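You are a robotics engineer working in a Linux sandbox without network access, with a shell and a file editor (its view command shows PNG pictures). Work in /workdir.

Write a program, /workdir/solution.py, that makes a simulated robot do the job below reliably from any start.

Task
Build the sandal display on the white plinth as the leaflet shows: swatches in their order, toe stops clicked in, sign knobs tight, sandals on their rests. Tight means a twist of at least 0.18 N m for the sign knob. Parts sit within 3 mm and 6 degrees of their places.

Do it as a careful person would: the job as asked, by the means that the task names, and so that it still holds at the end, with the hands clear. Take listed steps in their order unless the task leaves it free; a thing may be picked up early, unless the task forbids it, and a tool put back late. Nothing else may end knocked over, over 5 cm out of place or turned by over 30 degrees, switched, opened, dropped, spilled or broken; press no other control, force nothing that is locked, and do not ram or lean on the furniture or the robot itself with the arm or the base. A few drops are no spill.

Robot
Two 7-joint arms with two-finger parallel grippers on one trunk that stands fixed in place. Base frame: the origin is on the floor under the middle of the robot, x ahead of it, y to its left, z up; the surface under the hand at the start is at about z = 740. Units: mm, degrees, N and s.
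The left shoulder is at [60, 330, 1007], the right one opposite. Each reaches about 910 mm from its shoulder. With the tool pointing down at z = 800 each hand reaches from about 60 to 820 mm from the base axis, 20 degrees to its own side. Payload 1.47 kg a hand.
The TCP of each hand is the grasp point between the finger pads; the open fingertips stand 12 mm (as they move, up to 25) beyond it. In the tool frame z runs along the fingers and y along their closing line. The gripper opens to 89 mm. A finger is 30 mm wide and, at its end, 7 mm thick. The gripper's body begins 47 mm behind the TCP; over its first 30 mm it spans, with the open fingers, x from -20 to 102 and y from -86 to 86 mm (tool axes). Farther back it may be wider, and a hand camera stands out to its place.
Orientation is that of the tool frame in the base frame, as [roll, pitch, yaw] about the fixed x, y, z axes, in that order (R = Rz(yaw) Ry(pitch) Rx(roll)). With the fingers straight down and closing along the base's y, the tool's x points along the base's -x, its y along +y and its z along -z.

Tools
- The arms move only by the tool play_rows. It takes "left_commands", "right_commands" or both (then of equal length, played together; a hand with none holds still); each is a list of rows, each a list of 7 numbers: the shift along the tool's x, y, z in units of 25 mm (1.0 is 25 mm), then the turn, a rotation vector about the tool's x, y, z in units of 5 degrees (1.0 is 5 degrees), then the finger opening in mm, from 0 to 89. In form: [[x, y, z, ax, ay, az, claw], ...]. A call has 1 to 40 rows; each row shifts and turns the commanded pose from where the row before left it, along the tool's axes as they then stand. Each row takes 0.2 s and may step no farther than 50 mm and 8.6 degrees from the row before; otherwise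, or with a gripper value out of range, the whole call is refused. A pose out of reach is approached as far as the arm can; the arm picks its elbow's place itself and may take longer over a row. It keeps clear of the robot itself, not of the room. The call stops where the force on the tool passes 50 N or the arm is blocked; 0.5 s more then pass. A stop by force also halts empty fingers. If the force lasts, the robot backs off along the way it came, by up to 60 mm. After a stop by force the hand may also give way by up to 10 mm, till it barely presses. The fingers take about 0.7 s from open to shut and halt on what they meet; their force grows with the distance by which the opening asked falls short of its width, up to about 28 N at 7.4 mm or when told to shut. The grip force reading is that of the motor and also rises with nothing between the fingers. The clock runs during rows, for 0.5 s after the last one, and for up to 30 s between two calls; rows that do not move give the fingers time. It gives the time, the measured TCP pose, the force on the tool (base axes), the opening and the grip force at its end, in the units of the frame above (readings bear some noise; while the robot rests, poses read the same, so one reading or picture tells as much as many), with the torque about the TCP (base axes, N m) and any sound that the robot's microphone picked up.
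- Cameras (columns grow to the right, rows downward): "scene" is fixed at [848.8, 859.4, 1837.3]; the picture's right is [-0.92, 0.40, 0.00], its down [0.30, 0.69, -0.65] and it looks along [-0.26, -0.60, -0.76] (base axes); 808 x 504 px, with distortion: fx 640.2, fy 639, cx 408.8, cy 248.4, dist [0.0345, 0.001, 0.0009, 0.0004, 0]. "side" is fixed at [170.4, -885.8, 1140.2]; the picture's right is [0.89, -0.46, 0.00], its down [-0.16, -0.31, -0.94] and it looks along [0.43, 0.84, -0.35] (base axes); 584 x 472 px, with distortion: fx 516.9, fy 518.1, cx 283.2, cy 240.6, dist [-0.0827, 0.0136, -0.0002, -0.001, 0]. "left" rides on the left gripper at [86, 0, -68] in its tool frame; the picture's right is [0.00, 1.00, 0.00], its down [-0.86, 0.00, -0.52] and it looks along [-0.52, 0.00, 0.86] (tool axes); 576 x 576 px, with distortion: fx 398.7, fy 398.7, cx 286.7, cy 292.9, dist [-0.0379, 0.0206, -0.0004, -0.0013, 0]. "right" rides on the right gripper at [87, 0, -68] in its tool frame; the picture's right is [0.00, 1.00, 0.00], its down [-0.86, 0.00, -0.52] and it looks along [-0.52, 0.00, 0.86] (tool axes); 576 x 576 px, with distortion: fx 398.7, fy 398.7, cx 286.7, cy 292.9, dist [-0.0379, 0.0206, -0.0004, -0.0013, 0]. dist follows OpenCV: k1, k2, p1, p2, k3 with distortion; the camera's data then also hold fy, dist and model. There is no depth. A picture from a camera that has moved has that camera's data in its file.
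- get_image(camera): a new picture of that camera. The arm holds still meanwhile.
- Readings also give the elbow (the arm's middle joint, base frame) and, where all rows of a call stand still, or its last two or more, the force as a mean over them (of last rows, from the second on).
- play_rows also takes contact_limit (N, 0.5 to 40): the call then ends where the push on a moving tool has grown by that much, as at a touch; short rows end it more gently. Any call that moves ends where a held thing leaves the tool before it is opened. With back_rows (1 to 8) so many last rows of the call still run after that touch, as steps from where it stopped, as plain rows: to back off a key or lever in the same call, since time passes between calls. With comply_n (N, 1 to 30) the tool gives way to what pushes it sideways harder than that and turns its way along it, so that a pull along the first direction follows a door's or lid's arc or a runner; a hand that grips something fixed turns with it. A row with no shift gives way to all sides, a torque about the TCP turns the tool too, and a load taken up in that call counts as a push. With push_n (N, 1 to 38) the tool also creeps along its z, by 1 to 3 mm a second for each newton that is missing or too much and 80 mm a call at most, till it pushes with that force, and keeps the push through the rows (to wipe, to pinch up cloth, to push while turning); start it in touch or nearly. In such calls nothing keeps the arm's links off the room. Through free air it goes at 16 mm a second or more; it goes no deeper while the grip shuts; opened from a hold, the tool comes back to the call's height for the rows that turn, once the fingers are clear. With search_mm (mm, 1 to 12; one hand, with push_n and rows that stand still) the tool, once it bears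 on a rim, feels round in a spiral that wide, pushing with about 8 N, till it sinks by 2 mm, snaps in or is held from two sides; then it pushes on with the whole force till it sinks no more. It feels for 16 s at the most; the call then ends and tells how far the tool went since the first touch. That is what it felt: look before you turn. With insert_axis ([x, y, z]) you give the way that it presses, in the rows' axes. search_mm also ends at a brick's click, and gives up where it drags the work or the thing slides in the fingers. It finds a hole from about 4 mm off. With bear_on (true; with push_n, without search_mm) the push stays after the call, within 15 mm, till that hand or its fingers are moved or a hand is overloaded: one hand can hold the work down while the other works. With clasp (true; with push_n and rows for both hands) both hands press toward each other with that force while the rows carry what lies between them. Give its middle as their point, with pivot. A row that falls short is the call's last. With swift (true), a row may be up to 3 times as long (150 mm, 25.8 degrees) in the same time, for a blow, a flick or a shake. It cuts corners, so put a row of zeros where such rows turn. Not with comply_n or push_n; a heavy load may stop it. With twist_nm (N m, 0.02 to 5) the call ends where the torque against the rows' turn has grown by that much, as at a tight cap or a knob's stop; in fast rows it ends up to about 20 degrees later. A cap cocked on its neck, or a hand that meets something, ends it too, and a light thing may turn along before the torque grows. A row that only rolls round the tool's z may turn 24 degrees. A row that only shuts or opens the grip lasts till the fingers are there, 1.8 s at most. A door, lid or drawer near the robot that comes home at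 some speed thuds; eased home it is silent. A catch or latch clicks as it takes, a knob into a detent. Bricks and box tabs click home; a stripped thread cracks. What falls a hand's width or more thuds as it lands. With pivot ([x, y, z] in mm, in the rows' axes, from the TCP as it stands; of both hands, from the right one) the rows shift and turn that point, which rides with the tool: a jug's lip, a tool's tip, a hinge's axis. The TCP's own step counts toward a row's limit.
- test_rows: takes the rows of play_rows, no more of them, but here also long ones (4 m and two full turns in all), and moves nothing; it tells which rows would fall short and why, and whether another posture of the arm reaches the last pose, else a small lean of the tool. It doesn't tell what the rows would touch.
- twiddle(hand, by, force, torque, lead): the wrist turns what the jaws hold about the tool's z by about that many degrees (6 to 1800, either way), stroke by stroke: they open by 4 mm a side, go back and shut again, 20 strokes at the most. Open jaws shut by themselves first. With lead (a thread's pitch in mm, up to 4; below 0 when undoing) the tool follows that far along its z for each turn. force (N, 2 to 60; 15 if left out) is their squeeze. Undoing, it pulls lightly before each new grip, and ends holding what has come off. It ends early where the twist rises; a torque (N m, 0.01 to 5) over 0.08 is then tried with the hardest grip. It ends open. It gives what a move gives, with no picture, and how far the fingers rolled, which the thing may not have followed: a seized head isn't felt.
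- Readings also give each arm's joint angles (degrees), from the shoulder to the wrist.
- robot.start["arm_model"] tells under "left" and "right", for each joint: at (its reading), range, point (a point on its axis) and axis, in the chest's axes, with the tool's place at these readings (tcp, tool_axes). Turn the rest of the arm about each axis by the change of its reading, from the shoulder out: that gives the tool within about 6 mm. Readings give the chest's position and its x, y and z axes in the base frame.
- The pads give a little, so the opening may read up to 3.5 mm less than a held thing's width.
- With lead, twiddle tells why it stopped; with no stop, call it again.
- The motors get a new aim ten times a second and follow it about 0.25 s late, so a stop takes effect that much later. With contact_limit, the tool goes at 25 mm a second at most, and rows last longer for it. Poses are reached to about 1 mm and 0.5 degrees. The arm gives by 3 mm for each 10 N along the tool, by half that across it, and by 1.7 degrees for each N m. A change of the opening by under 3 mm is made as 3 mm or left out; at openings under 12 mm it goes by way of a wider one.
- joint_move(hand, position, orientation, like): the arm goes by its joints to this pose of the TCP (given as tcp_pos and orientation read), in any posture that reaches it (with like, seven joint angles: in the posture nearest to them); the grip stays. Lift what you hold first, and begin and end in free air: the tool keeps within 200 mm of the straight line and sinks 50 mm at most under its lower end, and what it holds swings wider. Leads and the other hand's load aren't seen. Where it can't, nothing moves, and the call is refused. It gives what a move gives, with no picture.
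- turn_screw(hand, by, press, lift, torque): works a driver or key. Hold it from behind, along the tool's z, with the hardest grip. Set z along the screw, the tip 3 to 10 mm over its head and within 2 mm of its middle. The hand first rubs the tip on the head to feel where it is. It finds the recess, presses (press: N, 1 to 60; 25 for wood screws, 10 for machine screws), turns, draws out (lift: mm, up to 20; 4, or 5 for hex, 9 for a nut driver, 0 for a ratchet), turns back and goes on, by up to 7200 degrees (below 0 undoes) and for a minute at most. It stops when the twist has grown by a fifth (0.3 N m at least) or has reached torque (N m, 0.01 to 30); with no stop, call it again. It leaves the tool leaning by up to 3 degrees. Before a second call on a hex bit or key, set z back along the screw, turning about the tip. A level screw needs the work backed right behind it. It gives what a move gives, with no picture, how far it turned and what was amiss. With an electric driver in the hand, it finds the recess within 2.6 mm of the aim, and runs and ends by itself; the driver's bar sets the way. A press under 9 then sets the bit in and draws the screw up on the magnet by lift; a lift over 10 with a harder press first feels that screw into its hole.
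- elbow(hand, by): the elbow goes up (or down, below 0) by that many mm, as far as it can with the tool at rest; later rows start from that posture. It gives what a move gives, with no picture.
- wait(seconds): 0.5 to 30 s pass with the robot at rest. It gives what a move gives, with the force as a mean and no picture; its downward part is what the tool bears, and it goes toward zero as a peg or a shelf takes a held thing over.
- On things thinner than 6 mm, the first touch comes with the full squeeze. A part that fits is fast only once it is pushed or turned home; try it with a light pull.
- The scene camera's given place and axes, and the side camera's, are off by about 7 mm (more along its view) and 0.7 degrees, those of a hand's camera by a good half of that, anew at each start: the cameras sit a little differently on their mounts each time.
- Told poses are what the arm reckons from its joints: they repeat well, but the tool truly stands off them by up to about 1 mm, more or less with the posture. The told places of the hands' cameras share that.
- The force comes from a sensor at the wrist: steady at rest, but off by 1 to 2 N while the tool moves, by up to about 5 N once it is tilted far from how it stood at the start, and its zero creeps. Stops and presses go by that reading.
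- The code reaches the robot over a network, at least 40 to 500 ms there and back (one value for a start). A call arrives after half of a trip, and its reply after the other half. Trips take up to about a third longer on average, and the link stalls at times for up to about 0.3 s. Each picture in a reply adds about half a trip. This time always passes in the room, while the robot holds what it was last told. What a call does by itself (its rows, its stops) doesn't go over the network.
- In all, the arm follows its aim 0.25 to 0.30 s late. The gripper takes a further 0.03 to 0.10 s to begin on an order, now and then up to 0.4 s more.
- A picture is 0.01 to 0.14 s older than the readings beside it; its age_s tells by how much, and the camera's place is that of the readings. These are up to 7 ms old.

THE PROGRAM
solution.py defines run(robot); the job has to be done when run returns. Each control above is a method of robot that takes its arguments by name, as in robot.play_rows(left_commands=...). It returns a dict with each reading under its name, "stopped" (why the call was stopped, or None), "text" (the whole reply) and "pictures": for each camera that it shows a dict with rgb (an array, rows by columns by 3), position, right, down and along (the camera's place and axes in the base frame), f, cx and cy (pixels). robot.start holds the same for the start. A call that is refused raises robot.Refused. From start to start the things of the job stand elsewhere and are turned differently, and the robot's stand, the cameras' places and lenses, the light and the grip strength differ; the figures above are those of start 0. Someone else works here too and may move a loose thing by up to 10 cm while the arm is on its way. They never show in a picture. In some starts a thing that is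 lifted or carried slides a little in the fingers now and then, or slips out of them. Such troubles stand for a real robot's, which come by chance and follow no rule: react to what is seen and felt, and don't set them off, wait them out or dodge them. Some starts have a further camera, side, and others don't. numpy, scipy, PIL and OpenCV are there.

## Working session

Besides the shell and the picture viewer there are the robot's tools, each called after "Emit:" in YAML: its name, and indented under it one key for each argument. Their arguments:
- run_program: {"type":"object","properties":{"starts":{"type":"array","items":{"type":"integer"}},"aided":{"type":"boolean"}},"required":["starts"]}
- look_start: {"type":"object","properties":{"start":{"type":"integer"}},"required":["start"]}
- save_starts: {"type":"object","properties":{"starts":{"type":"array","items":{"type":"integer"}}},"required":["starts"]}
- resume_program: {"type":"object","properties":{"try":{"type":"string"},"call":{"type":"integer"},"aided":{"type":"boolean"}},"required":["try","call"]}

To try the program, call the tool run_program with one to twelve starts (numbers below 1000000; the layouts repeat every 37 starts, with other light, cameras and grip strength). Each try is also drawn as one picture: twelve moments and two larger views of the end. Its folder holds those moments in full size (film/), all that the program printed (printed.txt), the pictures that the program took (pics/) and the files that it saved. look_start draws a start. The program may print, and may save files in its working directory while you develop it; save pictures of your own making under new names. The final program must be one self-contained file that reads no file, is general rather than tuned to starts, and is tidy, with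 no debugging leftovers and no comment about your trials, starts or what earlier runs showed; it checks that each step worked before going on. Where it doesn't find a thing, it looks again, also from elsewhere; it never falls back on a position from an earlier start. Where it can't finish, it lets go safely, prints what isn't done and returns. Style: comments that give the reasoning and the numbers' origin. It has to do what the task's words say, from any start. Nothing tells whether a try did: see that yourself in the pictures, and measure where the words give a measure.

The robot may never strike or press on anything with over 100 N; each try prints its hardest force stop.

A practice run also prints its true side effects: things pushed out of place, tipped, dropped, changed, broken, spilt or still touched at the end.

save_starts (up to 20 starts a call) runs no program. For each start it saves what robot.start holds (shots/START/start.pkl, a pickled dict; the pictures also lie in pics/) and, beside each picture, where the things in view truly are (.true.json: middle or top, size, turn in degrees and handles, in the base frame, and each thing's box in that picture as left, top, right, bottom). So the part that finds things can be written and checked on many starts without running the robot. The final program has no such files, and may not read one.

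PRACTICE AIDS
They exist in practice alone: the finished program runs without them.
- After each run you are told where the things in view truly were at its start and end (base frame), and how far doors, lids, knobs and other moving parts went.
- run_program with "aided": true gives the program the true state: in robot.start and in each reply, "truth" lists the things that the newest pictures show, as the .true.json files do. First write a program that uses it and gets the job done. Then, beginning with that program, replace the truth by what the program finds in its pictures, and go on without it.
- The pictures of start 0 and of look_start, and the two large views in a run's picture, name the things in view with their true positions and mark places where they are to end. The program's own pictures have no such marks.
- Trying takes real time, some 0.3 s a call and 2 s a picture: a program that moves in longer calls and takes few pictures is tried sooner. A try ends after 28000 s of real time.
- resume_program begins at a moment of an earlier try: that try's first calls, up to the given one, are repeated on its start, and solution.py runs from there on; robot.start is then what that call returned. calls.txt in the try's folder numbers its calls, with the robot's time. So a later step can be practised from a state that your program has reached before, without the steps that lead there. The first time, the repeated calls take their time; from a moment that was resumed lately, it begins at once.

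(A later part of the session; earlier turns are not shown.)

```bash
cd /workdir; cat src/e_arm.py src/f_parts.py
```

```text
# ----------------------------------------------------------------------------------------------
# Moving. Ways are planned round the known things and put to test_rows before they are played.
# ----------------------------------------------------------------------------------------------

ROW_MM, ROW_DEGREES = 48.0, 8.3        # just under the 50 mm and 8.6 degrees that a row may take
WIDE_OPEN = 89.0


class Trouble(Exception):
    """A step did not go as planned; the caller may look again and retry."""


class Stance:
    """A tool pose as position, tilt and a heading that is not wrapped, so that it tells the way round."""

    def __init__(self, p, heading, tilt):
        self.p, self.heading, self.tilt = np.asarray(p, float), heading, tilt

    @staticmethod
    def near(T, heading):
        own, tilt = heading_and_tilt(T)
        return Stance(T[:3, 3], heading + wrap(own - heading), tilt)

    def at(self, p):
        return Stance(p, self.heading, self.tilt)

    def turn_to(self, other):
        """The most that the tool turns on the way; the two motions add up the more, the more it is tilted."""
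        about, over = abs(other.heading - self.heading), np.linalg.norm(other.tilt - self.tilt)
        lean = np.radians(min(90, max(np.linalg.norm(self.tilt), np.linalg.norm(other.tilt))))
        return np.sqrt(about ** 2 + over ** 2 + 2 * about * over * np.sin(lean))

    def seconds_to(self, other):
        return 0.2 * max(np.linalg.norm(other.p - self.p) / ROW_MM, self.turn_to(other) / ROW_DEGREES)

    def poses_to(self, other, mm, degrees):
        """The poses on the straight way there, at most so far apart, without this one."""
        count = int(np.ceil(max(np.linalg.norm(other.p - self.p) / mm, self.turn_to(other) / degrees, 1)))
        t = np.arange(1, count + 1)[:, None] / count
        headings = self.heading + t[:, 0] * (other.heading - self.heading)
        return pose(self.p + t * (other.p - self.p), spin(self.tilt + t * (other.tilt - self.tilt)) @ tool_axes(headings))


def rows_through(start, poses, opening):
    steps = inverse(np.concatenate([[start], poses[:-1]])) @ poses
    return np.c_[steps[:, :3, 3] / 25, spin_of(steps[:, :3, :3]) / 5, np.full(len(steps), opening)].tolist()


class Link:
    """The calls to the robot, and its latest readings."""

    def __init__(self, robot):
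        self.robot, self.reading, self.snaps = robot, dict(robot.start), 0

    def call(self, name, **arguments):
        try:
            reply = getattr(self.robot, name)(**arguments)
        except self.robot.Refused as refusal:
            raise Trouble(f'{name} was refused: {refusal}') from None
        self.reading.update(reply)
        self.snaps += 'heard: snap' in reply['text']
        trace(name, arguments, reply)  #DEV
        return reply


class Arm:
    def __init__(self, link, name):
        self.link, self.name, self.side = link, name, 1 if name == 'left' else -1
        start = link.robot.start
        model = start['arm_model'][name]
        self.shoulder = np.array(start['chest position']) + np.array(model['point'][0]) @ np.array(start['chest axes'])
        self.roll_sign = -np.sign(np.dot(model['axis'][6], model['tool_axes'][2]))
        self.seat = Seat()
        self.opening = WIDE_OPEN
        self.part, self.held = None, None      # what it holds, and that part's pose in the tool frame
        self.span, self.source = 0.0, None     # how wide that part is, and the place it came from

    def read(self, what):
        return np.array(self.link.reading[f'{self.name}_{what}'], float)

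    def told(self):
        return pose(self.read('tcp_pos'), Rotation.from_euler('xyz', self.read('orientation'), degrees=True).as_matrix())

    def tool(self):
        return shifted(self.told(), self.seat.offset)

    def width(self):
        return float(self.read('gripper_width'))

    def holds(self):
        """The opening reads up to 3.5 mm less than the width of a held thing."""
        return -4.0 < self.width() - self.span < 2.0

    def bearing(self, p):
        return np.degrees(np.arctan2(p[..., 1] - self.shoulder[1], p[..., 0] - self.shoulder[0]))

    def stance(self):
        """The last joint tells which way round the hand has come to its heading."""
        T = self.tool()
        return Stance.near(T, self.bearing(T[:3, 3]) + self.roll_sign * self.read('joint angles')[6])

    def stances(self, T):
        """The ways round to a pose: one, or two where the last joint comes near its ends."""
        roll, bearing = Posture(self.shoulder, T[None]).roll[0], self.bearing(T[:3, 3])
        rolls = [roll] + ([roll - 360 * np.sign(roll)] if abs(roll) > 165 else [])
        return [Stance.near(T, bearing + r) for r in rolls]

    def body(self, tool, hand, elbow=None):
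        """The whole arm at a pose, with room to spare, for the other arm to keep clear of."""
        posture = Posture(self.shoulder, tool[None])
        elbow = posture.elbow if elbow is None else elbow[None]
        return np.vstack([moved(hand, tool), limb_boxes(self.shoulder[None], elbow, 70), limb_boxes(elbow, posture.wrist, 70)])

    def own_boxes(self):
        return self.body(self.tool(), self.hand(), self.read('elbow'))

    def hand(self):
        """The boxes of the hand as it is, with what it holds."""
        load = [moved(self.part.shape.boxes, self.held)] if self.part else []
        return np.vstack([hand_boxes(self.width())] + load)

    def room(self, poses, hand, obstacles):
        """Clearance and strain of the arm with these hand boxes at each of the poses."""
        posture = Posture(self.shoulder, poses)
        boxes = np.concatenate([moved(hand, poses), posture.boxes()[:, None]], axis=1)
        return clearance(boxes, obstacles), posture.strain()

    def route(self, start, goal, leaving, arriving, obstacles):
        """The lowest free way: out of the one place, across, and into the other. None if there is none.

        leaving and arriving are the hand's boxes; the fingers may move after the way's first leg.
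        Low ways keep a drop harmless. Across, 12 mm of room allow for corners that the arm cuts."""
        def free(a, b, need=12.0, hand=arriving):
            gaps, strain = self.room(a.poses_to(b, 15, 5), hand, obstacles)
            return gaps.min() >= need and np.isfinite(strain).all()

        def exits(end, height, hand):
            rise = height - end.p[2]
            if rise < 1:
                return [end]
            here = end.poses_to(end, 1, 1)
            need = min(4.0, self.room(here, hand, obstacles)[0][0] - 0.5)
            inward = unit((self.shoulder - end.p) * (1, 1, 0))
            ways = [Z, here[0, :3, 2] / min(here[0, 2, 2], -0.4), Z + 0.6 * inward, Z + 1.5 * inward]
            tops = (end.at(end.p + rise * way) for way in ways)
            return [top for top in tops if free(end, top, need, hand)][:2]

        if self.room(start.poses_to(start, 1, 1), arriving, obstacles)[0][0] > 4 and free(start, goal):
            return [start, start, goal]
        base = max(start.p[2], goal.p[2])
        for height in base + np.array([0, 20, 45, 75, 110, 150, 200, 260, 320]):
            entries = exits(goal, height, arriving)
            for a in exits(start, height, leaving) if entries else ():
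                if self.room(a.poses_to(a, 1, 1), arriving, obstacles)[0][0] < 4:
                    continue
                for b in entries:
                    if free(a, b):
                        return [start, a, b, goal]
                    middle = (a.p + b.p) / 2
                    middle[:2] = self.shoulder[:2] + 420 * unit((middle - self.shoulder)[:2])
                    via = Stance(middle, (a.heading + b.heading) / 2, (a.tilt + b.tilt) / 2)
                    if free(a, via) and free(via, b):
                        return [start, a, via, b, goal]
        return None

    def reaches(self, way):
        """Whether the arm can follow these stances, the first of which is its present one."""
        for mm, degrees in ((150, 25), (300, 50)):
            poses = np.concatenate([a.poses_to(b, mm, degrees) for a, b in zip(way, way[1:]) if a is not b])
            if len(poses) <= 40:
                break
        try:
            reply = self.link.robot.test_rows(**{f'{self.name}_commands': rows_through(self.tool(), poses, self.opening)})
        except self.link.robot.Refused:
            return False
        return 'fall short' not in reply['text']

    def play(self, rows, **options):
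        for at in range(0, len(rows), 40):
            reply = self.link.call('play_rows', **{f'{self.name}_commands': rows[at:at + 40]}, **options)
            if reply['stopped']:
                break
        return reply

    def still(self, count=1):
        return [[0.0] * 6 + [float(self.opening)]] * count

    def follow(self, way, opening=None):
        """Play a way. A still row at each corner lets the arm, which lags by 0.3 s, catch up.

        The arm swings its elbow round as the hand turns, so long turns pause to raise it again."""
        rows, last, turn = [], self.tool(), 0.0
        for leg, (a, b) in enumerate(zip(way, way[1:])):
            if leg == 1 and opening not in (None, self.opening):
                self.opening = opening
                rows += self.still()
            if a.seconds_to(b) < 1e-4:
                continue
            poses = a.poses_to(b, ROW_MM, ROW_DEGREES)
            for piece in np.array_split(poses, max(1, int(np.ceil(a.turn_to(b) / 130)))):
                rows += rows_through(last, piece, self.opening) + self.still()
                last, turn = piece[-1], turn + a.turn_to(b) * len(piece) / len(poses)
                if turn > 50:
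                    self.play_to(rows, last)
                    self.raise_elbow()
                    rows, turn = [], 0.0
        if rows:
            self.play_to(rows, last)

    def play_to(self, rows, T):
        stopped = self.play(rows)['stopped']
        if stopped or np.linalg.norm((self.tool() - T)[:3, 3]) > 15:
            raise Trouble(f"the {self.name} arm did not get there: {stopped or 'it fell short'}")

    def raise_elbow(self):
        sunk = Posture(self.shoulder, self.tool()[None]).elbow[0, 2] - self.read('elbow')[2]
        if sunk > 25:
            self.link.call('elbow', hand=self.name, by=float(sunk - 5))

    def straight_to(self, T, mm=ROW_MM, **options):
        """A short straight move from the measured pose."""
        here = self.stance()
        poses = here.poses_to(Stance.near(T, here.heading), mm, ROW_DEGREES * min(1.0, mm / 15))
        return self.play(rows_through(self.tool(), poses, self.opening) + self.still(), **options)

    def settle(self, T, within=0.4):
        """Take out what a move has missed; each landing scatters by some tenths of a millimetre."""
        for _ in range(3):
            miss = inverse(self.tool()) @ T
            if np.linalg.norm(miss[:3, 3]) < within and np.linalg.norm(spin_of(miss[:3, :3])) < within:
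                return
            self.straight_to(T)

    def shift_rows(self, by, mm):
        count = max(1, int(np.ceil(np.linalg.norm(by) / mm)))
        return [[*(self.tool()[:3, :3].T @ by / count / 25).tolist(), 0.0, 0.0, 0.0, float(self.opening)]] * count

    def shift(self, by, mm=ROW_MM, **options):
        """Shift the commanded pose, in base axes."""
        return self.play(self.shift_rows(np.asarray(by, float), mm), **options)

    def press(self, direction, newtons, **options):
        return self.play(self.still(4), push_n=newtons, insert_axis=(self.tool()[:3, :3].T @ direction).tolist(), **options)

    def grip(self, opening):
        self.opening = float(np.clip(opening, 0, WIDE_OPEN))
        return self.play(self.still(2))

    def view(self):
        reply = self.link.call('get_image', camera=self.name)
        return View(reply['pictures'][self.name], self.told(), self.width(), self.seat)


# ----------------------------------------------------------------------------------------------
# The parts: how each can lie, how it can be gripped, and how it is found.
# ----------------------------------------------------------------------------------------------


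class Grip:
    """A tool pose in a part's frame, the width between the pads, and a cost in seconds."""

    def __init__(self, tool, width, cost):
        self.tool, self.width, self.cost = tool, width, cost


def grips(width, patch, tips, angles, frame=np.eye(4), cost=0.0):
    """Grips that close along a frame's y on a patch, given by its half width along x and its range along z.

    tips are the x and the z that the middle of the fingertips' edge may have. At angle 0 the
    fingers come down the frame's z. Only what lies 2 mm inside the pads' rim counts as held."""
    x, z = np.meshgrid(np.linspace(-patch[0], patch[0], 9), np.linspace(*patch[1], 25))
    points, out = np.c_[x.ravel(), np.zeros(x.size), z.ravel()], []
    for turn, x, z in itertools.product(angles, *tips):
        axes = tool_axes(0, turn)
        across, _, along = ((points - (x, 0, z)) @ axes).T
        share = np.mean((np.abs(across) < 13) & (along < -2) & (along > -36))
        if share > 0.15:
            tool = frame @ pose((x, 0, z) - fingertip(width) * axes[:, 2], axes)
            out.append(Grip(tool, width, cost + 0.05 * abs(turn) + 0.1 * abs(x) + 3 * max(0.45 / share - 1, 0) ** 2))
    return out


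def both_ways(width, patch, tips, angles, frame, cost=0.0):
    """The same grips with the camera on either side."""
    return [grip for turn in (0, 180) for grip in grips(width, patch, tips, angles, frame @ pose(R=spin(Z * turn)), cost)]


def clear_grips(holds, shape):
    """Those of some equally wide grips to which the hand can come without running into the part itself."""
    tools, hand = np.array([grip.tool for grip in holds]), hand_boxes(holds[0].width + 6)
    gaps = np.min([clearance(moved(hand, backed(tools, mm)), shape.boxes) for mm in (0, 20)], axis=0)
    return [grip for grip, gap in zip(holds, gaps) if gap > 0.5]


def flipped(shape, turn):
    """The motion that turns a part about its middle."""
    return turned(np.eye(4), spin(turn), shape.middle)


class Part:
    def __init__(self, name, shape, colour, holds, lies, turns=1, doubles=()):
        """lies are the turns that lay it down from upright. It is alike in so many turns about
        its z (24 stands for a round part), and nearly alike when turned into one of its doubles."""
        self.name, self.shape, self.colour, self.turns = name, shape, colour, turns
        self.grips = [grip for width in {grip.width for grip in holds}
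                      for grip in clear_grips([grip for grip in holds if grip.width == width], shape)]
        self.lies = [spin(turn) for turn in lies]
        self.doubles = [flipped(shape, turn) for turn in doubles]
        self.stands = shape.size.max() < 60 and shape.size.min() > 19      # by itself, on a flat top
        self.play = (0.5, 0.5, 0.1, 0.1, 0.1, 1)       # how far it can shift and turn in its seat
        self.pose = None
        self.sure = False                      # whether it has been seen there from close by
        self.lost_at = None                    # where to begin a search

    def boxes(self):
        return moved(self.shape.boxes, self.pose)

    def middle(self):
        return apply(self.pose, self.shape.middle)

    def alike(self):
        return pose(R=spin(np.arange(self.turns)[:, None] * Z * 360 / self.turns))

    def miss(self, target):
        """How far it is from a pose: mm at its middle, and degrees."""
        off = np.linalg.norm(self.middle() - apply(target, self.shape.middle))
        if self.turns == 24:
            return off, angle(self.pose[:3, 2], target[:3, 2])
        return off, np.linalg.norm(spin_of((inverse(self.pose) @ target @ self.alike())[:, :3, :3]), axis=1).min()

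    def tilt(self):
        return angle(self.pose[:3, 2], Z)

    def lose(self, at):
        self.pose, self.sure, self.lost_at = None, False, at

    def evidence(self, T, views, obstacles):
        """Pixels of edge that speak for a pose, less those that are missing.

        Each view is fitted by itself, so that the cameras' own small errors do not count."""
        total = 0.0
        for view in views:
            own = fit(self.shape, T, [view], obstacles, (2, 2, 2, 4, 4, 4), (4, 3, 2, 2))[0]
            match = Match(self.shape, own, view, grown(obstacles, -0.8), 2)
            total += match.support(width=0.7) - 0.35 * match.length.sum()
            if self.name == 'sign':
                total += 500 * lettering(own, view, obstacles)
        return total


def lettering(T, view, obstacles):
    """Correlation of the sign's face with the ink of its words, which both faces bear alike."""
    ink = np.array(list('16545627844326645652002863237524736857620155563773353666459636664694496443795862'), float)
    face = np.sign(apply(inverse(T), view.eye)[0])
    y, z = np.meshgrid(np.linspace(-98.75, 98.75, len(ink)) * face, np.arange(20, 37, 2))
    points = apply(T, np.stack([np.full(y.shape, 7 * face), y, z], -1))
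    shown = view.shows(points[4], obstacles)
    if shown.sum() < 40 or abs(unit(view.eye - points[4, 40]) @ T[:3, 0]) < 0.3:
        return 0.0
    return np.corrcoef(view.sample(view.picture(), view.project(points))[..., 0].mean(0)[shown], ink[shown])[0, 1]


UP, OVER = (0, 0, 0), (0, 180, 0)
ACROSS = pose(R=spin(Z * 90))
SLANTS = (0, 10, -10, 20, -20, 30, -30, 38, -38, 45, -45, 55, -55)
ALL_ROUND = SLANTS + (180,) + tuple(sign * turn for turn in (5, 15, 70, 90, 102, 112, 125, 135, 145) for sign in (1, -1))
OFF_CENTRE = (0, 6, -6, 10.5, -10.5)


def swatch(colour):
    holds = grips(26, (0, (1.3, 19.5)), (OFF_CENTRE, (6, 10, 12.7, 14.5)), ALL_ROUND)
    return Part(f'{colour} swatch', swatch_shape(colour), colour, holds, [UP, (0, 27, 0), (0, 90, 0)], 24, [OVER])


def holder():
    patch, tips = (12, (0, 26)), (OFF_CENTRE, (6, 10.5, 13, 17))
    holds = grips(24, patch, tips, ALL_ROUND, ACROSS) + grips(50, patch, tips, ALL_ROUND, cost=1.5)
    return Part('ticket holder', holder_shape(), 'black', holds, [UP, (0, 90, 0), (90, 0, 0)], 2,
                [(0, 90, 0), (0, 180, 0), (0, 270, 0)])


def ticket():
    holds = both_ways(2, (13, (28, 42)), ((0,), (26,)), SLANTS[:7], ACROSS)
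    return Part('ticket', ticket_shape(), 'yellow', holds, [(0, 90, 0)])


def post(name, height):
    holds = grips(16, (8, (height - 20, height)), ((0, 5, -5), (height - 20, height - 14)), SLANTS + (65, -65))
    return Part(name, post_shape(height), None, holds, [(0, 90, 0)], 4)


def rest(name):
    holds = [grip for x, cost in ((7, 0), (-20, 2), (30, 2)) for grip in both_ways(
        54, (13, (-8, 0)), ((0,), (-11,)), SLANTS[:9], pose((x, 0, rest_top(x))), cost)]
    return Part(name, rest_shape(), 'brown', holds, [(0, -1, 0), (0, 20, 0), (0, 190, 0), (90, 0, 0), (-90, 0, 0)])


def stop(name):
    holds = grips(12.7, (0, (0, 21.5)), ((0, 6, -6), (7, 11, 14)), SLANTS + (65, -65))
    return Part(name, stop_shape(), 'brass', holds, [(0, 90, 0)], 24)


def pole(name):
    holds = [grip for z, cost in ((110, 0), (85, 2)) for grip in grips(
        12, (6, (z, z + 20)), ((0, 6, -6), (z,)), SLANTS[5:] + (65, -65), cost=cost)]
    return Part(name, pole_shape(), None, holds, [(0, 90, 0)], 4)


def sign():
    """It is taken by its faces, or by its long edges where it lies flat."""
    holds = []
    for y in (0, 25, -25, 50, -50, 75, -75):
        holds += grips(14, (13, (34, 56)), ((0,), (32, 38, 44)), SLANTS + (50, -50, 62, -62), pose((0, y, 0)) @ ACROSS,
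                       (y / 30) ** 2)
        holds += both_ways(56, (13, (-7, 7)), ((0,), (-4, 0)), SLANTS[:9], pose((0, y, 28), spin(Y * 90)) @ ACROSS,
                           15 + (y / 30) ** 2)
    return Part('sign', sign_shape(), 'teal', holds, [UP, (0, 90, 0)], 2, [OVER])


def knob(name):
    holds = grips(26.8, (0, (6, 20)), (OFF_CENTRE, (6.5, 10, 13)), ALL_ROUND)
    return Part(name, knob_shape(), 'black', holds, [UP, (0, 45, 0), (0, 90, 0), OVER], 24)


def sandal(name, side):
    holds = both_ways(56, (13, (0, 14)), ((0,), (3, 7)), SLANTS[:9], sandal_waist(side))
    return Part(name, sandal_shape(side), 'tan', holds, [UP])


def guesses(part, views, kit, area, count):
    """Resting poses whose footprints cover the part's colour, as the views see it on the table."""
    cell = 3.0
    x, y = np.meshgrid(np.arange(*area[0], cell), np.arange(*area[1], cell), indexing='ij')
    floor, found = floor_height(x, y), []
    compact = part.shape.size.max() < 60
    for lie in part.lies:
        body = (corners(part.shape.boxes).reshape(-1, 3) - part.shape.middle) @ lie.T
        points = apply(kit, np.stack([x, y, floor - body[:, 2].min()], -1))
        votes, seen = np.zeros(x.shape, np.float32), np.full(x.shape, 0.3, np.float32)
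        for view in views:
            shown = view.shows(points.reshape(-1, 3)).reshape(x.shape)
            votes += view.sample(view.colour(part.colour), view.project(points)) * shown
            seen += shown
        votes /= seen
        for yaw in range(0, 360 // part.turns if abs(lie[2, 2]) > 0.999 else 360, 45 if compact else 10):
            reach = int(np.linalg.norm(body[:, :2], axis=1).max() / cell) + 5
            outline = (body @ spin(Z * yaw).T)[:, 1::-1] / cell + reach
            inside = np.zeros((2 * reach + 1,) * 2, np.uint8)
            cv2.fillConvexPoly(inside, cv2.convexHull(outline.round().astype(np.int32)), 1)
            around = cv2.dilate(inside, np.ones((7, 7))) - inside
            kernel = inside / inside.sum() - 0.6 * around / around.sum()
            score = cv2.filter2D(votes, -1, kernel, borderType=cv2.BORDER_CONSTANT)
            for _ in range(count):
                i, j = np.unravel_index(score.argmax(), score.shape)
                found.append((score[i, j], pose(points[i, j], kit[:3, :3] @ spin(Z * yaw) @ lie) @ pose(-part.shape.middle)))
                score[np.hypot(x - x[i, j], y - y[i, j]) < 28] = 0
    found.sort(key=lambda entry: -entry[0])
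    return [T for score, T in found[:None if compact else 14 * count] if score > max(0.1, 0.35 * found[0][0])]


def sightings(part, views, kit, obstacles, area, count):
    """Distinct places where the part may be, as (share of its edges found, pose), the best first."""
    def fitted(T, reaches):
        point = apply(T, part.shape.middle)
        near = sorted((view for view in views if view.shows(point[None])[0]),
                      key=lambda view: np.linalg.norm(view.eye - point))[:4]
        if not near:
            return 0.0, T
        scale = max(1.0, 350 / np.linalg.norm(near[0].eye - point))
        T, share, length = fit(part.shape, T, near, obstacles, (20, 20, 3, 12, 12, 20), (scale * reaches[0],) + reaches)
        # Little of an outline proves little, and nothing stands in the table or hangs in the air.
        low = apply(inverse(kit) @ T, part.shape.vertices)
        over = (low[:, 2] - floor_height(low[:, 0], low[:, 1])).min()
        return share * min(1.0, length / 200) * ramp(over, -9, -3) * ramp(over, 45, 25), T

    def distinct(entries, each):
        kept = []
        for share, T in sorted(entries, key=lambda entry: -entry[0]):
            point = apply(T, part.shape.middle)
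            if share > 0.15 and sum(np.linalg.norm(apply(other, part.shape.middle) - point) < 15 for _, other in kept) < each:
                kept.append((share, T))
        return kept

    rough = distinct([fitted(T, (7, 3)) for T in guesses(part, views, kit, area, count)], 4)
    return distinct([fitted(T, (3, 2, 2)) for _, T in rough[:6 * count]], 1)
```

```bash
cd /workdir; cat src/h_bench.py
```

```text
# ----------------------------------------------------------------------------------------------
# The bench: what is known to stand where, and how to look at it.
# ----------------------------------------------------------------------------------------------

TABLE_HEIGHT = 740.0                   # as the task states it
WHOLE_TABLE = ((-210, 345), (-600, 500))
SEEN = 0.38                            # share of its edges by which a part counts as seen


class Bench:
    def __init__(self, robot):
        self.link = Link(robot)
        self.arms = self.left, self.right = Arm(self.link, 'left'), Arm(self.link, 'right')
        self.plinth, self.fixtures = plinth_shape(), fixture_boxes()
        self.kit = None
        self.parts = []
        # Till they are seen, the leaflet may be anywhere behind the board, and the parts anywhere on it.
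        self.leaflet = box((0, 250), (-280, 390), (-20, 330), pose((220, 0, -20), spin(Y * 30)))
        self.unseen = np.vstack([box((-220, 300), (-500, 500), (-40, 50)),
                                 box((-60, 100), (380, 440), (0, 195)), box((-60, 100), (-440, -380), (0, 195))])

    def other(self, arm):
        return self.right if arm is self.left else self.left

    def nearer(self, point):
        """The arm for a place; the one that is already at work keeps it if the place is near the middle."""
        return min(self.arms, key=lambda arm: np.linalg.norm(point - arm.shoulder) + 60 * self.parked(arm))

    def things(self, without=()):
        """Boxes of all that stands on the table."""
        boxes = [moved(self.fixtures, self.kit)]
        boxes += [part.boxes() for part in self.parts if part.pose is not None and part not in without]
        return np.vstack(boxes)

    def surroundings(self, without=()):
        if self.kit is None:
            return box((200, 1500), (-1500, 1500), (0, TABLE_HEIGHT + 215))
        # Other people's things begin 80 mm beyond the board's right edge: small cubes, then taller ones.
        zones = np.vstack([self.leaflet, self.unseen, box((105, 290), (-700, -517), (-40, 3)),
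                           box((-300, 600), (-1200, -700), (-40, 200))])
        return np.vstack([self.things(without), moved(zones, self.kit)])

    def obstacles(self, arm, without=()):
        return np.vstack([self.surroundings(without), grown(self.other(arm).own_boxes(), 10)])

    def way_to(self, arm, T, opening=None):
        start, obstacles, hand = arm.stance(), self.obstacles(arm), arm.hand()
        for goal in arm.stances(T):
            way = arm.route(start, goal, hand, hand if opening is None else hand_boxes(opening), obstacles)
            if way and arm.reaches(way):
                return way
        return None

    def go(self, arm, T, opening=None):
        way = self.way_to(arm, T, opening)
        if not way:
            self.unwind(arm)
            way = self.way_to(arm, T, opening)
        if not way:
            raise Trouble(f'the {arm.name} arm finds no free way')
        arm.follow(way, opening)

    def unwind(self, arm):
        """To an easy posture, high over the arm's own side, from which most ways are open."""
        here = arm.stance()
        for out, up in ((430, 60), (380, 130), (480, 0)):
            place = arm.shoulder + out * unit((here.p - arm.shoulder) * (1, 1, 0)) + Z * up
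            heading = arm.bearing(place) + np.clip(here.heading - arm.bearing(here.p), -90, 90)
            way = self.way_to(arm, pose(place, tool_axes(heading)))
            if way:
                return arm.follow(way)
        log('no unwind')  #DEV

    def berth_of(self, arm):
        """Out to its own side and high up, where the other arm has the whole plinth."""
        return arm.shoulder + (250, arm.side * 260, 90)

    def parked(self, arm):
        return np.linalg.norm(arm.tool()[:3, 3] - self.berth_of(arm)) < 30

    def park(self, arm):
        place = self.berth_of(arm)
        for attempt in range(2):
            if self.parked(arm):
                return
            here = arm.stance()
            roll = np.clip(here.heading - arm.bearing(here.p), -120, 120)
            for turn in (roll, 0, -roll):
                way = self.way_to(arm, pose(place, tool_axes(arm.bearing(place) + turn)))
                if way:
                    return arm.follow(way)
            self.unwind(arm)
        raise Trouble(f'the {arm.name} arm finds no way aside')

    def use(self, arm):
        self.park(self.other(arm))
        return arm

    def snap(self, arm):
        view = arm.view()
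        view.others = self.other(arm).own_boxes()
        keep(view, arm, self)  #DEV
        return view

    def look(self, arm, points, distance, prefer=None, without=(), leans=(-20, 0, 20, 40)):
        """A picture of some points from about that distance.

        prefer(sight, tools) gives further costs, in seconds, for the lines of sight on offer."""
        points = np.atleast_2d(points)
        middle = (points.min(0) + points.max(0)) / 2
        rolls, leans, scales = np.reshape(np.meshgrid(np.arange(-165, 166, 22), leans, (1, 1.25, 1.6, 2)), (3, -1))
        axes = tool_axes(arm.bearing(middle) + rolls, leans)
        sight = axes @ CAMERA[:3, 2]
        tools = pose(middle - sight * (distance * scales)[:, None] - axes @ CAMERA[:3, 3], axes)
        gaps, strain = arm.room(tools, hand_boxes(WIDE_OPEN), self.obstacles(arm))
        cost = 4 * strain + 12 * (scales - 1) + np.where(gaps < 13, np.inf, 0)
        cost += prefer(sight, tools) if prefer else 0
        here, things = arm.stance(), grown(self.things(without), -1) if self.kit is not None else ()
        for k in np.nonzero(np.isfinite(cost))[0]:
            eye = apply(tools[k], CAMERA[:3, 3])
            cost[k] += 25 * np.mean(ray_lengths(eye, points - eye, things) < 1)
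            cost[k] += 0.6 * here.seconds_to(Stance.near(tools[k], arm.bearing(middle) + rolls[k]))
        for attempt in range(16):
            k = cost.argmin()
            way = np.isfinite(cost[k]) and self.way_to(arm, tools[k], WIDE_OPEN)
            if way:
                arm.follow(way, WIDE_OPEN)
                return self.snap(arm)
            cost += 6 * (np.linalg.norm(spin_of(axes[k].T @ axes), axis=1) < 30)
            cost[k] = np.inf
            if attempt == 7:
                self.unwind(arm)
        raise Trouble(f'the {arm.name} arm finds no place to look from')

    def find_kit(self):
        """Find the plinth, learn from it how the hands' cameras truly sit, and survey the board."""
        height = TABLE_HEIGHT - TABLE_Z
        first = [View(self.link.robot.start['pictures'][arm.name], arm.told(), arm.width(), arm.seat)
                 for arm in self.arms]
        kit = find_plinth(self.plinth, first, height)
        for arm, x in ((self.left, 500), (self.right, 500), (self.left, 650), (self.right, 400)):
            if kit is None:
                first.append(self.look(self.use(arm), (x, 60 * arm.side, height), 480, leans=(10, 25, 40)))
                kit = find_plinth(self.plinth, first[::-1], height)
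        if kit is None:
            raise Trouble('the plinth was not found')
        self.kit, views, touches, survey = kit, [], [], []
        for arm in self.arms:
            self.use(arm)
            rolls = np.array([-140, -70, 0, 70, 140])
            if arm.stance().heading > arm.bearing(kit[:3, 3]):
                rolls = rolls[::-1]
            own = []
            for roll, lean in zip(rolls, (10, 45, -5, 40, 15)):
                wanted = tool_axes(arm.bearing(kit[:3, 3]) + roll, lean)
                own.append(self.look(arm, kit[:3, 3], 330, leans=(-5, 10, 25, 45), prefer=lambda sight, tools: (
                    np.linalg.norm(spin_of(wanted.T @ tools[:, :3, :3]), axis=1))))
            arm.seat.white = white_of(own, self.kit)
            self.kit, found = calibrate(self.plinth, self.kit, own, self.fixtures, False)
            if np.median(found) < 0.4:
                raise Trouble(f'the {arm.name} camera does not show the plinth well enough')
            views += own
            touches.append(self.touch_plinth(arm))
            survey += self.survey(arm)
        self.kit[2, 3] = np.mean(touches)
        for arm, touch in zip(self.arms, touches):
            arm.seat.offset[2] = self.kit[2, 3] - touch
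        for view in views:
            view.update()
        self.kit = calibrate(self.plinth, self.kit, views, self.fixtures, True)[0]
        for view in survey:
            view.update()
        log('kit', self.kit[:3, 3], spin_of(self.kit[:3, :3]), touches, [arm.seat.offset for arm in self.arms])  #DEV
        return survey + views

    def touch_plinth(self, arm):
        """The height of the plinth's top as this arm reckons it, by a light touch of the fingertips."""
        spot, opening = apply(self.kit, (-70, 0, 0)), 40.0
        here = arm.stance()
        heading = arm.bearing(spot) + np.clip(here.heading - arm.bearing(here.p), -120, 120)
        self.go(arm, pose(spot + Z * 110, tool_axes(heading)), opening)
        arm.straight_to(pose(spot + Z * (fingertip(opening) + 10), tool_axes(heading)))
        if not arm.shift(Z * -22, mm=1.5, contact_limit=3)['stopped']:
            raise Trouble('the plinth is not where it was seen')
        height = arm.told()[2, 3] - fingertip(arm.width())
        arm.shift(Z * 100)
        return height

    def survey(self, arm):
        """Four pictures of the arm's half of the board, each slanted another way."""
        views = []
        for x, y, slant in ((-130, 370, (0.15, -0.1)), (-40, 330, (-0.3, 0.35)), (70, 340, (0.35, 0.3)), (170, 330, (0, -0.1))):
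            wanted = unit((slant[0], slant[1] * arm.side, -1))
            views.append(self.look(arm, apply(self.kit, (x, y * arm.side, BOARD_Z)), 400, leans=(0, 15, 30, 45),
                                   prefer=lambda sight, tools: 0.4 * angle(sight, wanted)))
        return views

    def read_leaflet(self, colours):
        """Find where the leaflet stands, and read the swatches' order, far to near, from its plan."""
        shape, views = leaflet_shape(), []
        starts = [self.kit @ pose((x, y, TABLE_Z), spin(Z * yaw))
                  for x in (235, 260, 285) for y in range(-60, 181, 20) for yaw in (-7, 0, 7)]
        for arm, y in ((self.right, 30), (self.right, -40), (self.left, 80)):
            views.append(self.look(self.use(arm), apply(self.kit, (300, y, 70)), 400, leans=(-40, -25, -10),
                                   prefer=lambda sight, tools: 0.5 * angle(sight, (0.8, 0, -0.6))))
            rough = sorted((fit(shape, T, views, (), ON_SURFACE, (12, 7, 3)) for T in starts), key=lambda r: -r[1])
            T, share, _ = max((fit(shape, T, views, (), (9, 9, 2, 1, 2, 5), (6, 4, 3, 2, 2)) for T, _, _ in rough[:6]),
                              key=lambda r: r[1])
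            dots = apply(T, on_leaflet(0.7245, np.linspace(0.202, 0.067, 5)))
            view = views[-1]
            match = np.array([view.sample(view.colour(name), view.project(dots)[None])[0] for name in colours]).T
            rows, order = linear_sum_assignment(-match)
            log('leaflet', (inverse(self.kit) @ T)[:3, 3], yaw_of(T), share, match[rows, order], order)  #DEV
            if share > 0.3 and view.shows(dots).all() and np.sum(match[rows, order] > 0.3) >= 4:
                self.leaflet = grown(moved(shape.boxes, inverse(self.kit) @ T), 5)
                return [colours[k] for k in order]
        raise Trouble('the leaflet could not be read')

    def spot(self, parts, views, area=WHOLE_TABLE):
        """Give those of the parts a pose that the views show at a place not taken by another."""
        offers, things = [], self.things()
        for shape in {part.shape for part in parts}:
            alike = [part for part in parts if part.shape is shape]
            count = 8 if alike[0].colour == 'black' else 2 + len(alike)
            offers += [(share, T, shape) for share, T in sightings(alike[0], views, self.kit, things, area, count)]
        for share, T, shape in sorted(offers, key=lambda offer: -offer[0]):
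            waiting = [part for part in parts if part.shape is shape and part.pose is None]
            others = [part.boxes() for part in self.parts if part.pose is not None]
            core = grown(moved(shape.boxes, T), -5)[None]
            if waiting and share > 0.3 and (not others or clearance(core, np.vstack(others))[0] > 0):
                waiting[0].pose, waiting[0].sure = T, False
                log('spot', waiting[0].name, share, self.where(waiting[0]))  #DEV

    def where(self, part):  #DEV
        return apply(inverse(self.kit), part.middle()).round(1), round(part.tilt(), 1), round(yaw_of(part.pose), 1), truth_error(part)  #DEV

    def search(self, part, thorough):
        """Look round the place where a part was lost, or else over the whole table."""
        if not thorough and part.lost_at is not None:
            x, y, _ = apply(inverse(self.kit), part.lost_at)
            point, arm, views = apply(self.kit, (x, y, BOARD_Z)), self.use(self.nearer(part.lost_at)), []
            for _ in range(3):
                views.append(self.look(arm, point, 380, prefer=from_new_side(views, 40), leans=(0, 15, 30, 45)))
            return self.spot([part], views, ((x - 240, x + 240), (y - 240, y + 240)))
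        for arm in sorted(self.arms, key=self.parked):
            views = self.survey(self.use(arm))
            for x in (-150, 0, 180):
                views.append(self.look(arm, apply(self.kit, (x, 80 * arm.side, 0)), 380, prefer=from_new_side(views[4:], 40)))
            self.spot([part], views)
            if part.pose is not None:
                return

    def confirm(self, part, view, doubt=(5, 5, 0.4, 1, 1, 5)):
        """Whether a picture shows the part about where it is thought to be; if so, refine its pose."""
        T, share, length = fit(part.shape, part.pose, [view], self.things([part]), doubt, (12, 8, 5, 3, 2, 2))
        log('confirm', part.name, share, length, (T - part.pose)[:3, 3], spin_of(T[:3, :3] @ part.pose[:3, :3].T))  #DEV
        show(part, T, view, self, 'confirm %.2f' % share)  #DEV
        if share < SEEN or length < 60:
            return False
        part.pose = T
        return True

    def close_look(self, part, views):
        points = apply(part.pose, part.shape.middle + np.vstack([np.eye(3), -np.eye(3)]) * part.shape.size * 0.3)
        distance = 150 + 0.65 * part.shape.size.max()
        views.append(self.look(self.use(self.nearer(part.middle())), points, distance, from_new_side(views, 45), [part]))

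    def examine(self, part):
        """Close pictures from several sides tell the part's pose, and that it is this part.

        The dark parts are told apart here: a place that shows another one is handed over to it."""
        views, x, y = [], *apply(inverse(self.kit), part.middle())[:2]
        reach = 45 + part.shape.size.max() / 2
        area = ((x - reach, x + reach), (y - reach, y + reach))
        rivals = {other.shape: other for other in self.parts if other.colour == part.colour == 'black'}
        self.close_look(part, views)
        for _ in range(4):
            self.close_look(part, views)
            near = [other for other in self.parts if other.pose is not None and other.colour == part.colour
                    and np.linalg.norm(other.middle() - part.middle()) < 20]
            things = self.things(near)
            T, share, length = fit(part.shape, part.pose, views, things, (8, 8, 3, 6, 6, 8))
            offers = [(share * min(1.0, length / 200) + 0.02, T, part)]
            if part.colour and (share < 0.5 or not part.sure):
                for kind in {**rivals, part.shape: part}.values():
                    offers += [(share, T, kind) for share, T in sightings(kind, views, self.kit, things, area, 2)
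                               if np.linalg.norm(apply(T, kind.shape.middle) - part.middle()) < 30]
            share, T, kind = max(offers, key=lambda offer: offer[0])
            log('examine', part.name, [(k.name, round(s, 2), round(angle(P[:3, 2], Z))) for s, P, k in offers])  #DEV
            for view in views[-2:]: show(kind, T, view, self, 'examine %.2f' % share)  #DEV
            if share < SEEN:
                if len(views) < 3:
                    continue
                return False
            if kind is not part:
                self.hand_over(kind.shape, T)
                return False
            if part.sure or not part.doubles:
                break
            poses = [T] + [T @ double for double in part.doubles]
            # Parts come upright unless they have toppled, so that pose needs less proof.
            scores = [part.evidence(P, views, things) + 25 * (P[2, 2] > 0.8) for P in poses]
            part.pose = T = fit(part.shape, poses[np.argmax(scores)], views, things, reaches=(4, 3, 2, 2))[0]
            log('doubles', np.round(scores))  #DEV
            if np.diff(np.sort(scores))[-1] > 22:
                break
        part.pose, part.sure = levelled(T, part), True
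        log('located', part.name, self.where(part))  #DEV
        return True

    def hand_over(self, shape, T):
        """One of the parts of this shape that has not been seen from close by is at T."""
        unsure = [part for part in self.parts if part.shape is shape and not part.sure]
        if unsure:
            part = min(unsure, key=lambda p: 0 if p.pose is None else np.linalg.norm((p.pose - T)[:3, 3]))
            part.pose = T

    def locate(self, part):
        for attempt in range(5):
            if part.pose is None:
                self.search(part, thorough=attempt > 2)
            if part.pose is not None:
                if self.examine(part):
                    return
                part.lose(part.middle())
        raise Trouble(f'the {part.name} was not found')


def from_new_side(views, degrees):
    """A preference for lines of sight that are steep, yet that far from all earlier ones."""
    def prefer(sight, tools):
        short = sum(np.maximum(degrees - angle(sight, view.camera[:3, 2]), 0) for view in views)
        return 0.4 * short + 0.08 * np.maximum(angle(sight, -Z) - (35 if views else 0), 0)
    return prefer


def levelled(T, part):
    """A round part that lies or leans, turned about its own axis so that its y is level."""
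    if part.turns < 24 or angle(T[:3, 2], Z) < 4:
        return T
    return T @ pose(R=spin(Z * np.degrees(np.arctan2(T[2, 1], T[2, 0]))))
```

```bash
cd /workdir; cat src/i_porter.py
```

```text
# ----------------------------------------------------------------------------------------------
# Carrying: choosing a grip that suits both ends of the way, picking up, and setting in.
# ----------------------------------------------------------------------------------------------

APPROACH = 45.0        # back along the fingers; from there the hand camera has the part in mid-picture
HOVER = 14.0           # between a carried part and the mouth of its seat
TOUCH = 3.5            # N; the force reading wavers by up to 2 N while the tool moves


class Place:
    """Where a part is to go: equally good poses, in the base frame or on another part.

    It goes in along its z by depth. A wobbly seat would give way to a part that is rubbed round on
    it. settles is how the part sinks when it is let go; a fine fit is only tried from upright."""

    def __init__(self, poses, depth=0.0, base=None, wobbly=False, settles=np.eye(4), fine=False):
        self.poses, self.depth, self.base = poses, depth, base
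        self.wobbly, self.settles, self.fine = wobbly, settles, fine

    def goals(self):
        return self.base.pose @ self.poses if self.base else self.poses

    def has(self, part):
        off, turn = part.miss(self.goals()[0] @ self.settles)
        log('miss', part.name, round(off, 1), round(turn, 1), truth_error(part))  #DEV
        return off < 2.8 and turn < 5.5            # the task allows 3 mm and 6 degrees


def stand_off(arm, tools, hand, obstacles):
    """For each tool pose, the shift to where it is approached from, and whether that is free.

    That is back along the fingers, or straight up where the arm cannot reach so far back."""
    back = -APPROACH * tools[:, :3, 2]
    back[np.isinf(Posture(arm.shoulder, shifted(tools, back)).strain())] = APPROACH * Z
    gaps, strain = arm.room(shifted(tools, back), hand, obstacles)
    return back, (gaps > 2.5) & np.isfinite(strain)


class Prices:
    """For each pose of a part and each of its grips: the tool's pose, heading and stand-off, how far
    the fingers can open there, and a cost in seconds. slacks are openings beyond the part, with costs."""

    def __init__(self, arm, part, poses, slacks, obstacles):
        self.tools = poses[:, None] @ np.array([grip.tool for grip in part.grips])
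        widths, size = np.array([grip.width for grip in part.grips]), self.tools.shape[:2]
        posture = Posture(arm.shoulder, self.tools.reshape(-1, 4, 4))
        self.heading = arm.bearing(self.tools[..., :3, 3]) + posture.roll.reshape(size)
        self.cost, self.opening, self.back = np.full(size, np.inf), np.zeros(size), np.zeros(size + (3,))
        strain = posture.strain().reshape(size)
        for width, (slack, extra) in itertools.product(set(widths), slacks):
            todo = np.isfinite(strain) & (self.tools[..., 2, 2] < 0.1) & (widths == width) & np.isinf(self.cost)
            gaps = np.zeros(size)
            gaps[todo] = arm.room(self.tools[todo], hand_boxes(width, width + slack), obstacles)[0]
            todo &= gaps > 1.8
            self.back[todo], free = stand_off(arm, self.tools[todo], hand_boxes(width + slack), obstacles)
            self.cost[todo] = np.where(free, (extra + 8 * strain + 2 * ramp(gaps, 6, 1.8))[todo], np.inf)
            self.opening[todo] = width + slack

    def like(self, i, k):
        """Which entries have the tool turned within 25 degrees of that entry's."""
        return np.einsum('...ij,ij', self.tools[..., :3, :3], self.tools[i, k, :3, :3]) > 1 + 2 * np.cos(np.radians(25))


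class Errand:
    """One planned pick and place."""

    def __init__(self, arm, part, grip, opening, way, back, place, choice):
        self.arm, self.part, self.grip, self.opening, self.way, self.back = arm, part, grip, opening, way, back
        self.place, self.choice = place, choice


def way_in(goal, depth):
    """The direction out of a seat; on a flat top that is simply up."""
    return goal[:3, 2] if depth else Z


class Porter(Bench):
    def plan(self, part, place, limit=np.inf):
        """The cheapest errand that brings a part to a place, or None."""
        obstacles, starts, goals = self.surroundings([part]), part.pose @ part.alike(), place.goals()
        taking = [Prices(arm, part, starts, ((16, 0), (8, 4)), obstacles) for arm in self.arms]
        giving = [Prices(arm, part, goals, ((10, 0),), obstacles) for arm in self.arms]
        # The hand turns by 40 degrees a second, and a change of arms takes about 8 s.
        total = np.array([(a.cost + np.abs(a.heading - arm.stance().heading) / 80 + 8 * self.parked(arm))[:, None]
                          + b.cost + np.abs(a.heading[:, None] - b.heading) / 40
                          for arm, a, b in zip(self.arms, taking, giving)]) + [grip.cost for grip in part.grips]
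        for attempt in range(16):
            side, i, j, k = np.unravel_index(total.argmin(), total.shape)
            if not total[side, i, j, k] < limit:
                return None
            arm, grip, opening = self.use(self.arms[side]), part.grips[k], taking[side].opening[i, k]
            if attempt == 8:
                self.unwind(arm)
            pick, put, back = taking[side].tools[i, k], giving[side].tools[j, k], taking[side].back[i, k]
            way = self.way_to(arm, shifted(pick, back), opening)
            log('plan', part.name, arm.name, round(total[side, i, j, k], 1), 'grip', grip.width, grip.tool[:3, 3], round(angle(grip.tool[:3, 2], -Z)), 'open', opening, 'headings', round(taking[side].heading[i, k]), round(giving[side].heading[j, k]), 'way', bool(way))  #DEV
            if not way:
                total[side] += 6 * taking[side].like(i, k)[:, None]
                total[side, i, :, k] = np.inf
            elif self.can_carry(arm, part, grip, way, pick, put, way_in(goals[j], place.depth) * (place.depth + HOVER)):
                part.pose = starts[i]
                return Errand(arm, part, grip, opening, way, back, place, j)
            else:
                total[side] += 6 * giving[side].like(j, k)
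                total[side, i, j, k] = np.inf
        return None

    def can_carry(self, arm, part, grip, way, pick, put, above):
        obstacles = self.obstacles(arm, [part])
        hand = np.vstack([hand_boxes(grip.width), moved(part.shape.boxes, inverse(grip.tool))])
        lift = self.lift_needed(arm, pick, hand, obstacles)
        passed = np.array([shifted(pick, (way[-1].p - pick[:3, 3]) / 2), shifted(put, above / 2), backed(put, APPROACH / 2)])
        if lift is None or arm.room(passed, hand_boxes(grip.width + 8), obstacles)[0].min() < 1.5:
            log('  no lift or passage', lift)  #DEV
            return False
        down = Stance.near(pick, way[-1].heading)
        for hover in arm.stances(shifted(put, above)):
            onward = arm.route(down.at(down.p + Z * lift), hover, hand, hand, obstacles)
            if onward and arm.reaches(way + [down] + onward + [hover.at(put[:3, 3])]):
                return True
        log('  no onward', bool(onward))  #DEV
        return False

    @staticmethod
    def lift_needed(arm, tool, hand, obstacles):
        """How far the hand must rise till its load is out of any hole and clear of its neighbours."""
        heights = np.arange(15, 140, 5.0)
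        clear = arm.room(shifted(tool, heights[:, None] * Z), hand, obstacles)[0] >= 7
        return heights[clear.argmax()] if clear.any() else None

    def resting_place(self, part, lie, goal):
        """Poses at up to three free, flat spots on the way to the goal, where a part can be taken anew."""
        body = (corners(part.shape.boxes).reshape(-1, 3) - part.shape.middle) @ lie.T
        reach = np.linalg.norm(body[:, :2], axis=1).max()
        x, y = np.mgrid[-150:320:15, -450:451:15].reshape(2, -1)
        floor = floor_height(x, y)
        flat = np.all([floor_height(x + u, y + v) == floor for u, v, _ in oblong(reach + 8, reach + 8, 0)], axis=0)
        spots = self.kit @ pose(np.c_[x, y, floor][flat])
        hollows = moved(np.vstack([box((-140, 75), (108, 136), (0, 6)), box((-145, -119), (-140, -88), (0, 6))]), self.kit)
        room = clearance(moved(box((-reach, reach), (-reach, reach), (30, 110)), spots), self.surroundings([part]))
        room = np.minimum(room, clearance(moved(box((-reach, reach), (-reach, reach), (4, 30)), spots),
                                          np.vstack([self.surroundings([part])[3:], hollows])))
        points, ends = spots[:, :3, 3], (part.middle(), goal[:3, 3])
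        far = np.max([np.linalg.norm(points - self.arms[int(end[1] < 0)].shoulder, axis=1) for end in ends], axis=0)
        cost = np.maximum(far, 560) + 0.2 * sum(np.linalg.norm(points - end, axis=1) for end in ends) - 8 * room
        cost[(room < 10) | (np.linalg.norm(points - ends[0], axis=1) < 40)] = np.inf
        poses, turns = [], spin(np.arange(0, 360, 15)[:, None] * Z)
        while len(poses) < 3 and np.isfinite(cost).any():
            point = points[cost.argmin()]
            poses.append(pose(point - Z * body[:, 2].min(), turns @ lie) @ pose(-part.shape.middle))
            cost[np.linalg.norm(points - point, axis=1) < 70] = np.inf
        if not poses:
            raise Trouble(f'there is no room to set the {part.name} down')
        return Place(np.concatenate(poses))

    def next_errand(self, part, place, regripped):
        """Straight to the place if that is easy; else the part is stood up or laid down on the way."""
        goal, errand = place.goals()[0], None
        if not (place.fine and part.tilt() > 10):
            errand = self.plan(part, place, np.inf if regripped or not part.stands else 28)
        if not errand and part.stands:
            errand = self.plan(part, self.resting_place(part, np.eye(3), goal)) or self.plan(part, place)
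            errand = errand or self.plan(part, self.resting_place(part, spin(Y * 90), goal))
        if not errand:
            raise Trouble(f'no grip brings the {part.name} to its place')
        return errand

    def close_in(self, errand):
        """Go to a part, see that it is still there, and shut the fingers on it."""
        arm, part, grip = errand.arm, errand.part, errand.grip
        arm.follow(errand.way, errand.opening)
        planned, part.sure = part.pose, False
        if not self.confirm(part, self.snap(arm)):
            raise Trouble(f'the {part.name} is not where it was')
        off, turn = part.miss(planned)
        if off > 6 or turn > 8:
            raise Trouble(f'the {part.name} has moved')
        tool = part.pose @ grip.tool
        arm.settle(shifted(tool, errand.back), 1.0)
        if arm.straight_to(tool, mm=6, contact_limit=6)['stopped']:
            self.withdraw(arm)
            raise Trouble(f'the fingers met something at the {part.name}')
        arm.settle(tool, 0.8)
        arm.grip(0)
        log('gripped', part.name, arm.width(), grip.width, truth_error(part))  #DEV
        # The pads centre the part and turn it square; along them it stays where it was.
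        arm.part, arm.span = part, grip.width
        arm.held = pose((inverse(arm.tool()) @ tool)[:3, 3] * (1, 0, 1)) @ inverse(grip.tool)
        if not arm.holds():
            self.let_go(arm, errand.opening)
            raise Trouble(f'the fingers did not get the {part.name}')

    def pick(self, errand):
        arm, part = errand.arm, errand.part
        self.close_in(errand)
        taken_from, part.pose = arm.tool() @ arm.held, None
        lift = self.lift_needed(arm, arm.tool(), arm.hand(), self.obstacles(arm)) or 60.0
        arm.source = Place(taken_from[None], max(lift - 12, 0) if angle(taken_from[:3, 2], Z) < 8 else 0)
        if arm.shift(Z * lift, mm=12)['stopped'] or not arm.holds():
            raise Trouble(f'the {part.name} did not come along')

    def check_hold(self, arm, view):
        """Refit the held part; between the pads it can only slide and swivel."""
        part, before = arm.part, view.tool @ arm.held
        T, share, length = fit(part.shape, before, [view], (), (2, 0.2, 2, 0.2, 4, 0.2), (14, 9, 5, 3, 2, 2), view.tool[:3, :3])
        log('in hand', part.name, round(share, 2), round(length), view.tool[:3, :3].T @ (apply(T, part.shape.middle) - apply(before, part.shape.middle)), view.tool[:3, :3].T @ spin_of(T[:3, :3] @ before[:3, :3].T), truth_error(part, before), truth_error(part, T))  #DEV
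        show(part, T, view, self, 'hand %.2f' % share)  #DEV
        if share > SEEN and length > 60:
            arm.held = inverse(view.tool) @ T

    def put(self, arm, place, choice):
        """Carry the held part to a place, set it in and let go."""
        part = arm.part

        def aim():
            goal = place.goals()[choice]
            return goal @ inverse(arm.held), way_in(goal, place.depth)

        tool, axis = aim()
        self.go(arm, shifted(tool, axis * (place.depth + HOVER)))
        for _ in range(3):
            view = self.snap(arm)
            if not arm.holds():
                raise Trouble(f'the {part.name} has slipped out')
            self.check_hold(arm, view)
            if place.base:
                view.others = np.vstack([view.others, moved(part.shape.boxes, view.tool @ arm.held)])
                self.confirm(place.base, view, place.base.play)
            tool, axis = aim()
            if self.lower(arm, tool, axis, place):
                self.let_go(arm, arm.span + 10)
                part.pose = place.goals()[choice] @ place.settles
                part.sure = self.confirm(part, self.snap(arm), (3, 3, 1, 3, 3, 4))
                return
            arm.straight_to(shifted(tool, axis * (place.depth + HOVER)), mm=12)
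        raise Trouble(f'the {part.name} does not go into its place')

    def lower(self, arm, tool, axis, place):
        """Bring the tool down along the axis to a pose, feeling for the mouth of the seat."""
        def short():
            return (arm.tool() - tool)[:3, 3] @ axis

        def descend(to, mm, limit=TOUCH):
            arm.shift(axis * (to - short()), mm, contact_limit=limit)
            if not arm.holds():
                raise Trouble(f'the {arm.part.name} has slipped out')

        depth, mouth = place.depth, shifted(tool, axis * (place.depth + 4))
        arm.straight_to(mouth, mm=8, contact_limit=6)
        arm.settle(mouth)
        descend(depth - 6, 1.5)
        log('  touch', round(short(), 1), 'of', depth, arm.read('contact_force'))  #DEV
        if depth and place.wobbly:
            # Taps in rings, 1.3 mm apart: about the play of the pins in their holes.
            sideways = spin(swing(Z, axis))
            for offset in np.vstack([ring(1.3 * k, 0, count=5 * k) for k in (1, 2, 3)]):
                if short() < depth - 3:
                    break
                arm.shift(axis * (depth + 2.5 - short()))
                arm.settle(shifted(tool, axis * (depth + 2.5) + sideways @ offset))
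                descend(depth - 6, 1.5)
                log('  peck', offset, round(short(), 1))  #DEV
        elif depth and short() > depth - 3:
            arm.press(-axis, 9, search_mm=4)
            log('  search', round(short(), 1), (arm.tool() - tool)[:3, 3])  #DEV
        if depth > 6 and short() < depth - 3 and short() > -1:
            descend(-3, 4 if depth > 12 else 1.5, 5)
            if short() > 1.5:
                arm.press(-axis, 11, search_mm=1.5)
        log('  seated', round(short(), 1), (arm.tool() - tool)[:3, 3], arm.read('contact_force'))  #DEV
        return short() < (2.5 if depth else 4)

    def let_go(self, arm, opening):
        arm.part.pose, arm.part = arm.tool() @ arm.held, None
        arm.grip(max(opening, 14))             # under 12 mm the fingers go by way of a wider opening
        self.withdraw(arm)

    @staticmethod
    def withdraw(arm):
        tool = arm.tool()
        arm.straight_to(shifted(tool, stand_off(arm, tool[None], arm.hand(), ())[0][0]), mm=20)

    def recover(self):
        """After trouble: put back what is still held, and note where anything else was lost."""
        for arm in self.arms:
            if arm.part and arm.holds():
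                try:
                    arm.shift(Z * (self.lift_needed(arm, arm.tool(), arm.hand(), self.obstacles(arm)) or 30), mm=12)
                    self.put(arm, arm.source, 0)
                except Trouble:
                    log('could not put back')  #DEV
            if arm.part:
                part, at = arm.part, apply(arm.tool() @ arm.held, arm.part.shape.middle)
                if arm.holds():
                    arm.shift(Z * -250, mm=5, contact_limit=TOUCH)
                self.let_go(arm, arm.span + 16)
                part.lose(at)

    def bring(self, part, place):
        """Find a part, carry it to its place and see it there; after any trouble, look and try again."""
        regripped, failures = False, 0
        for _ in range(12):
            try:
                if not part.sure:
                    self.locate(part)
                if place.has(part):
                    return
                errand = self.next_errand(part, place, regripped)
                self.pick(errand)
                self.put(errand.arm, errand.place, errand.choice)
                regripped = part.tilt() < 10
            except Trouble as trouble:
                log('TROUBLE', trouble)  #DEV
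                self.recover()
                failures += 1
                if failures == 5:
                    raise
        raise Trouble(f'the {part.name} does not stay in its place')
```

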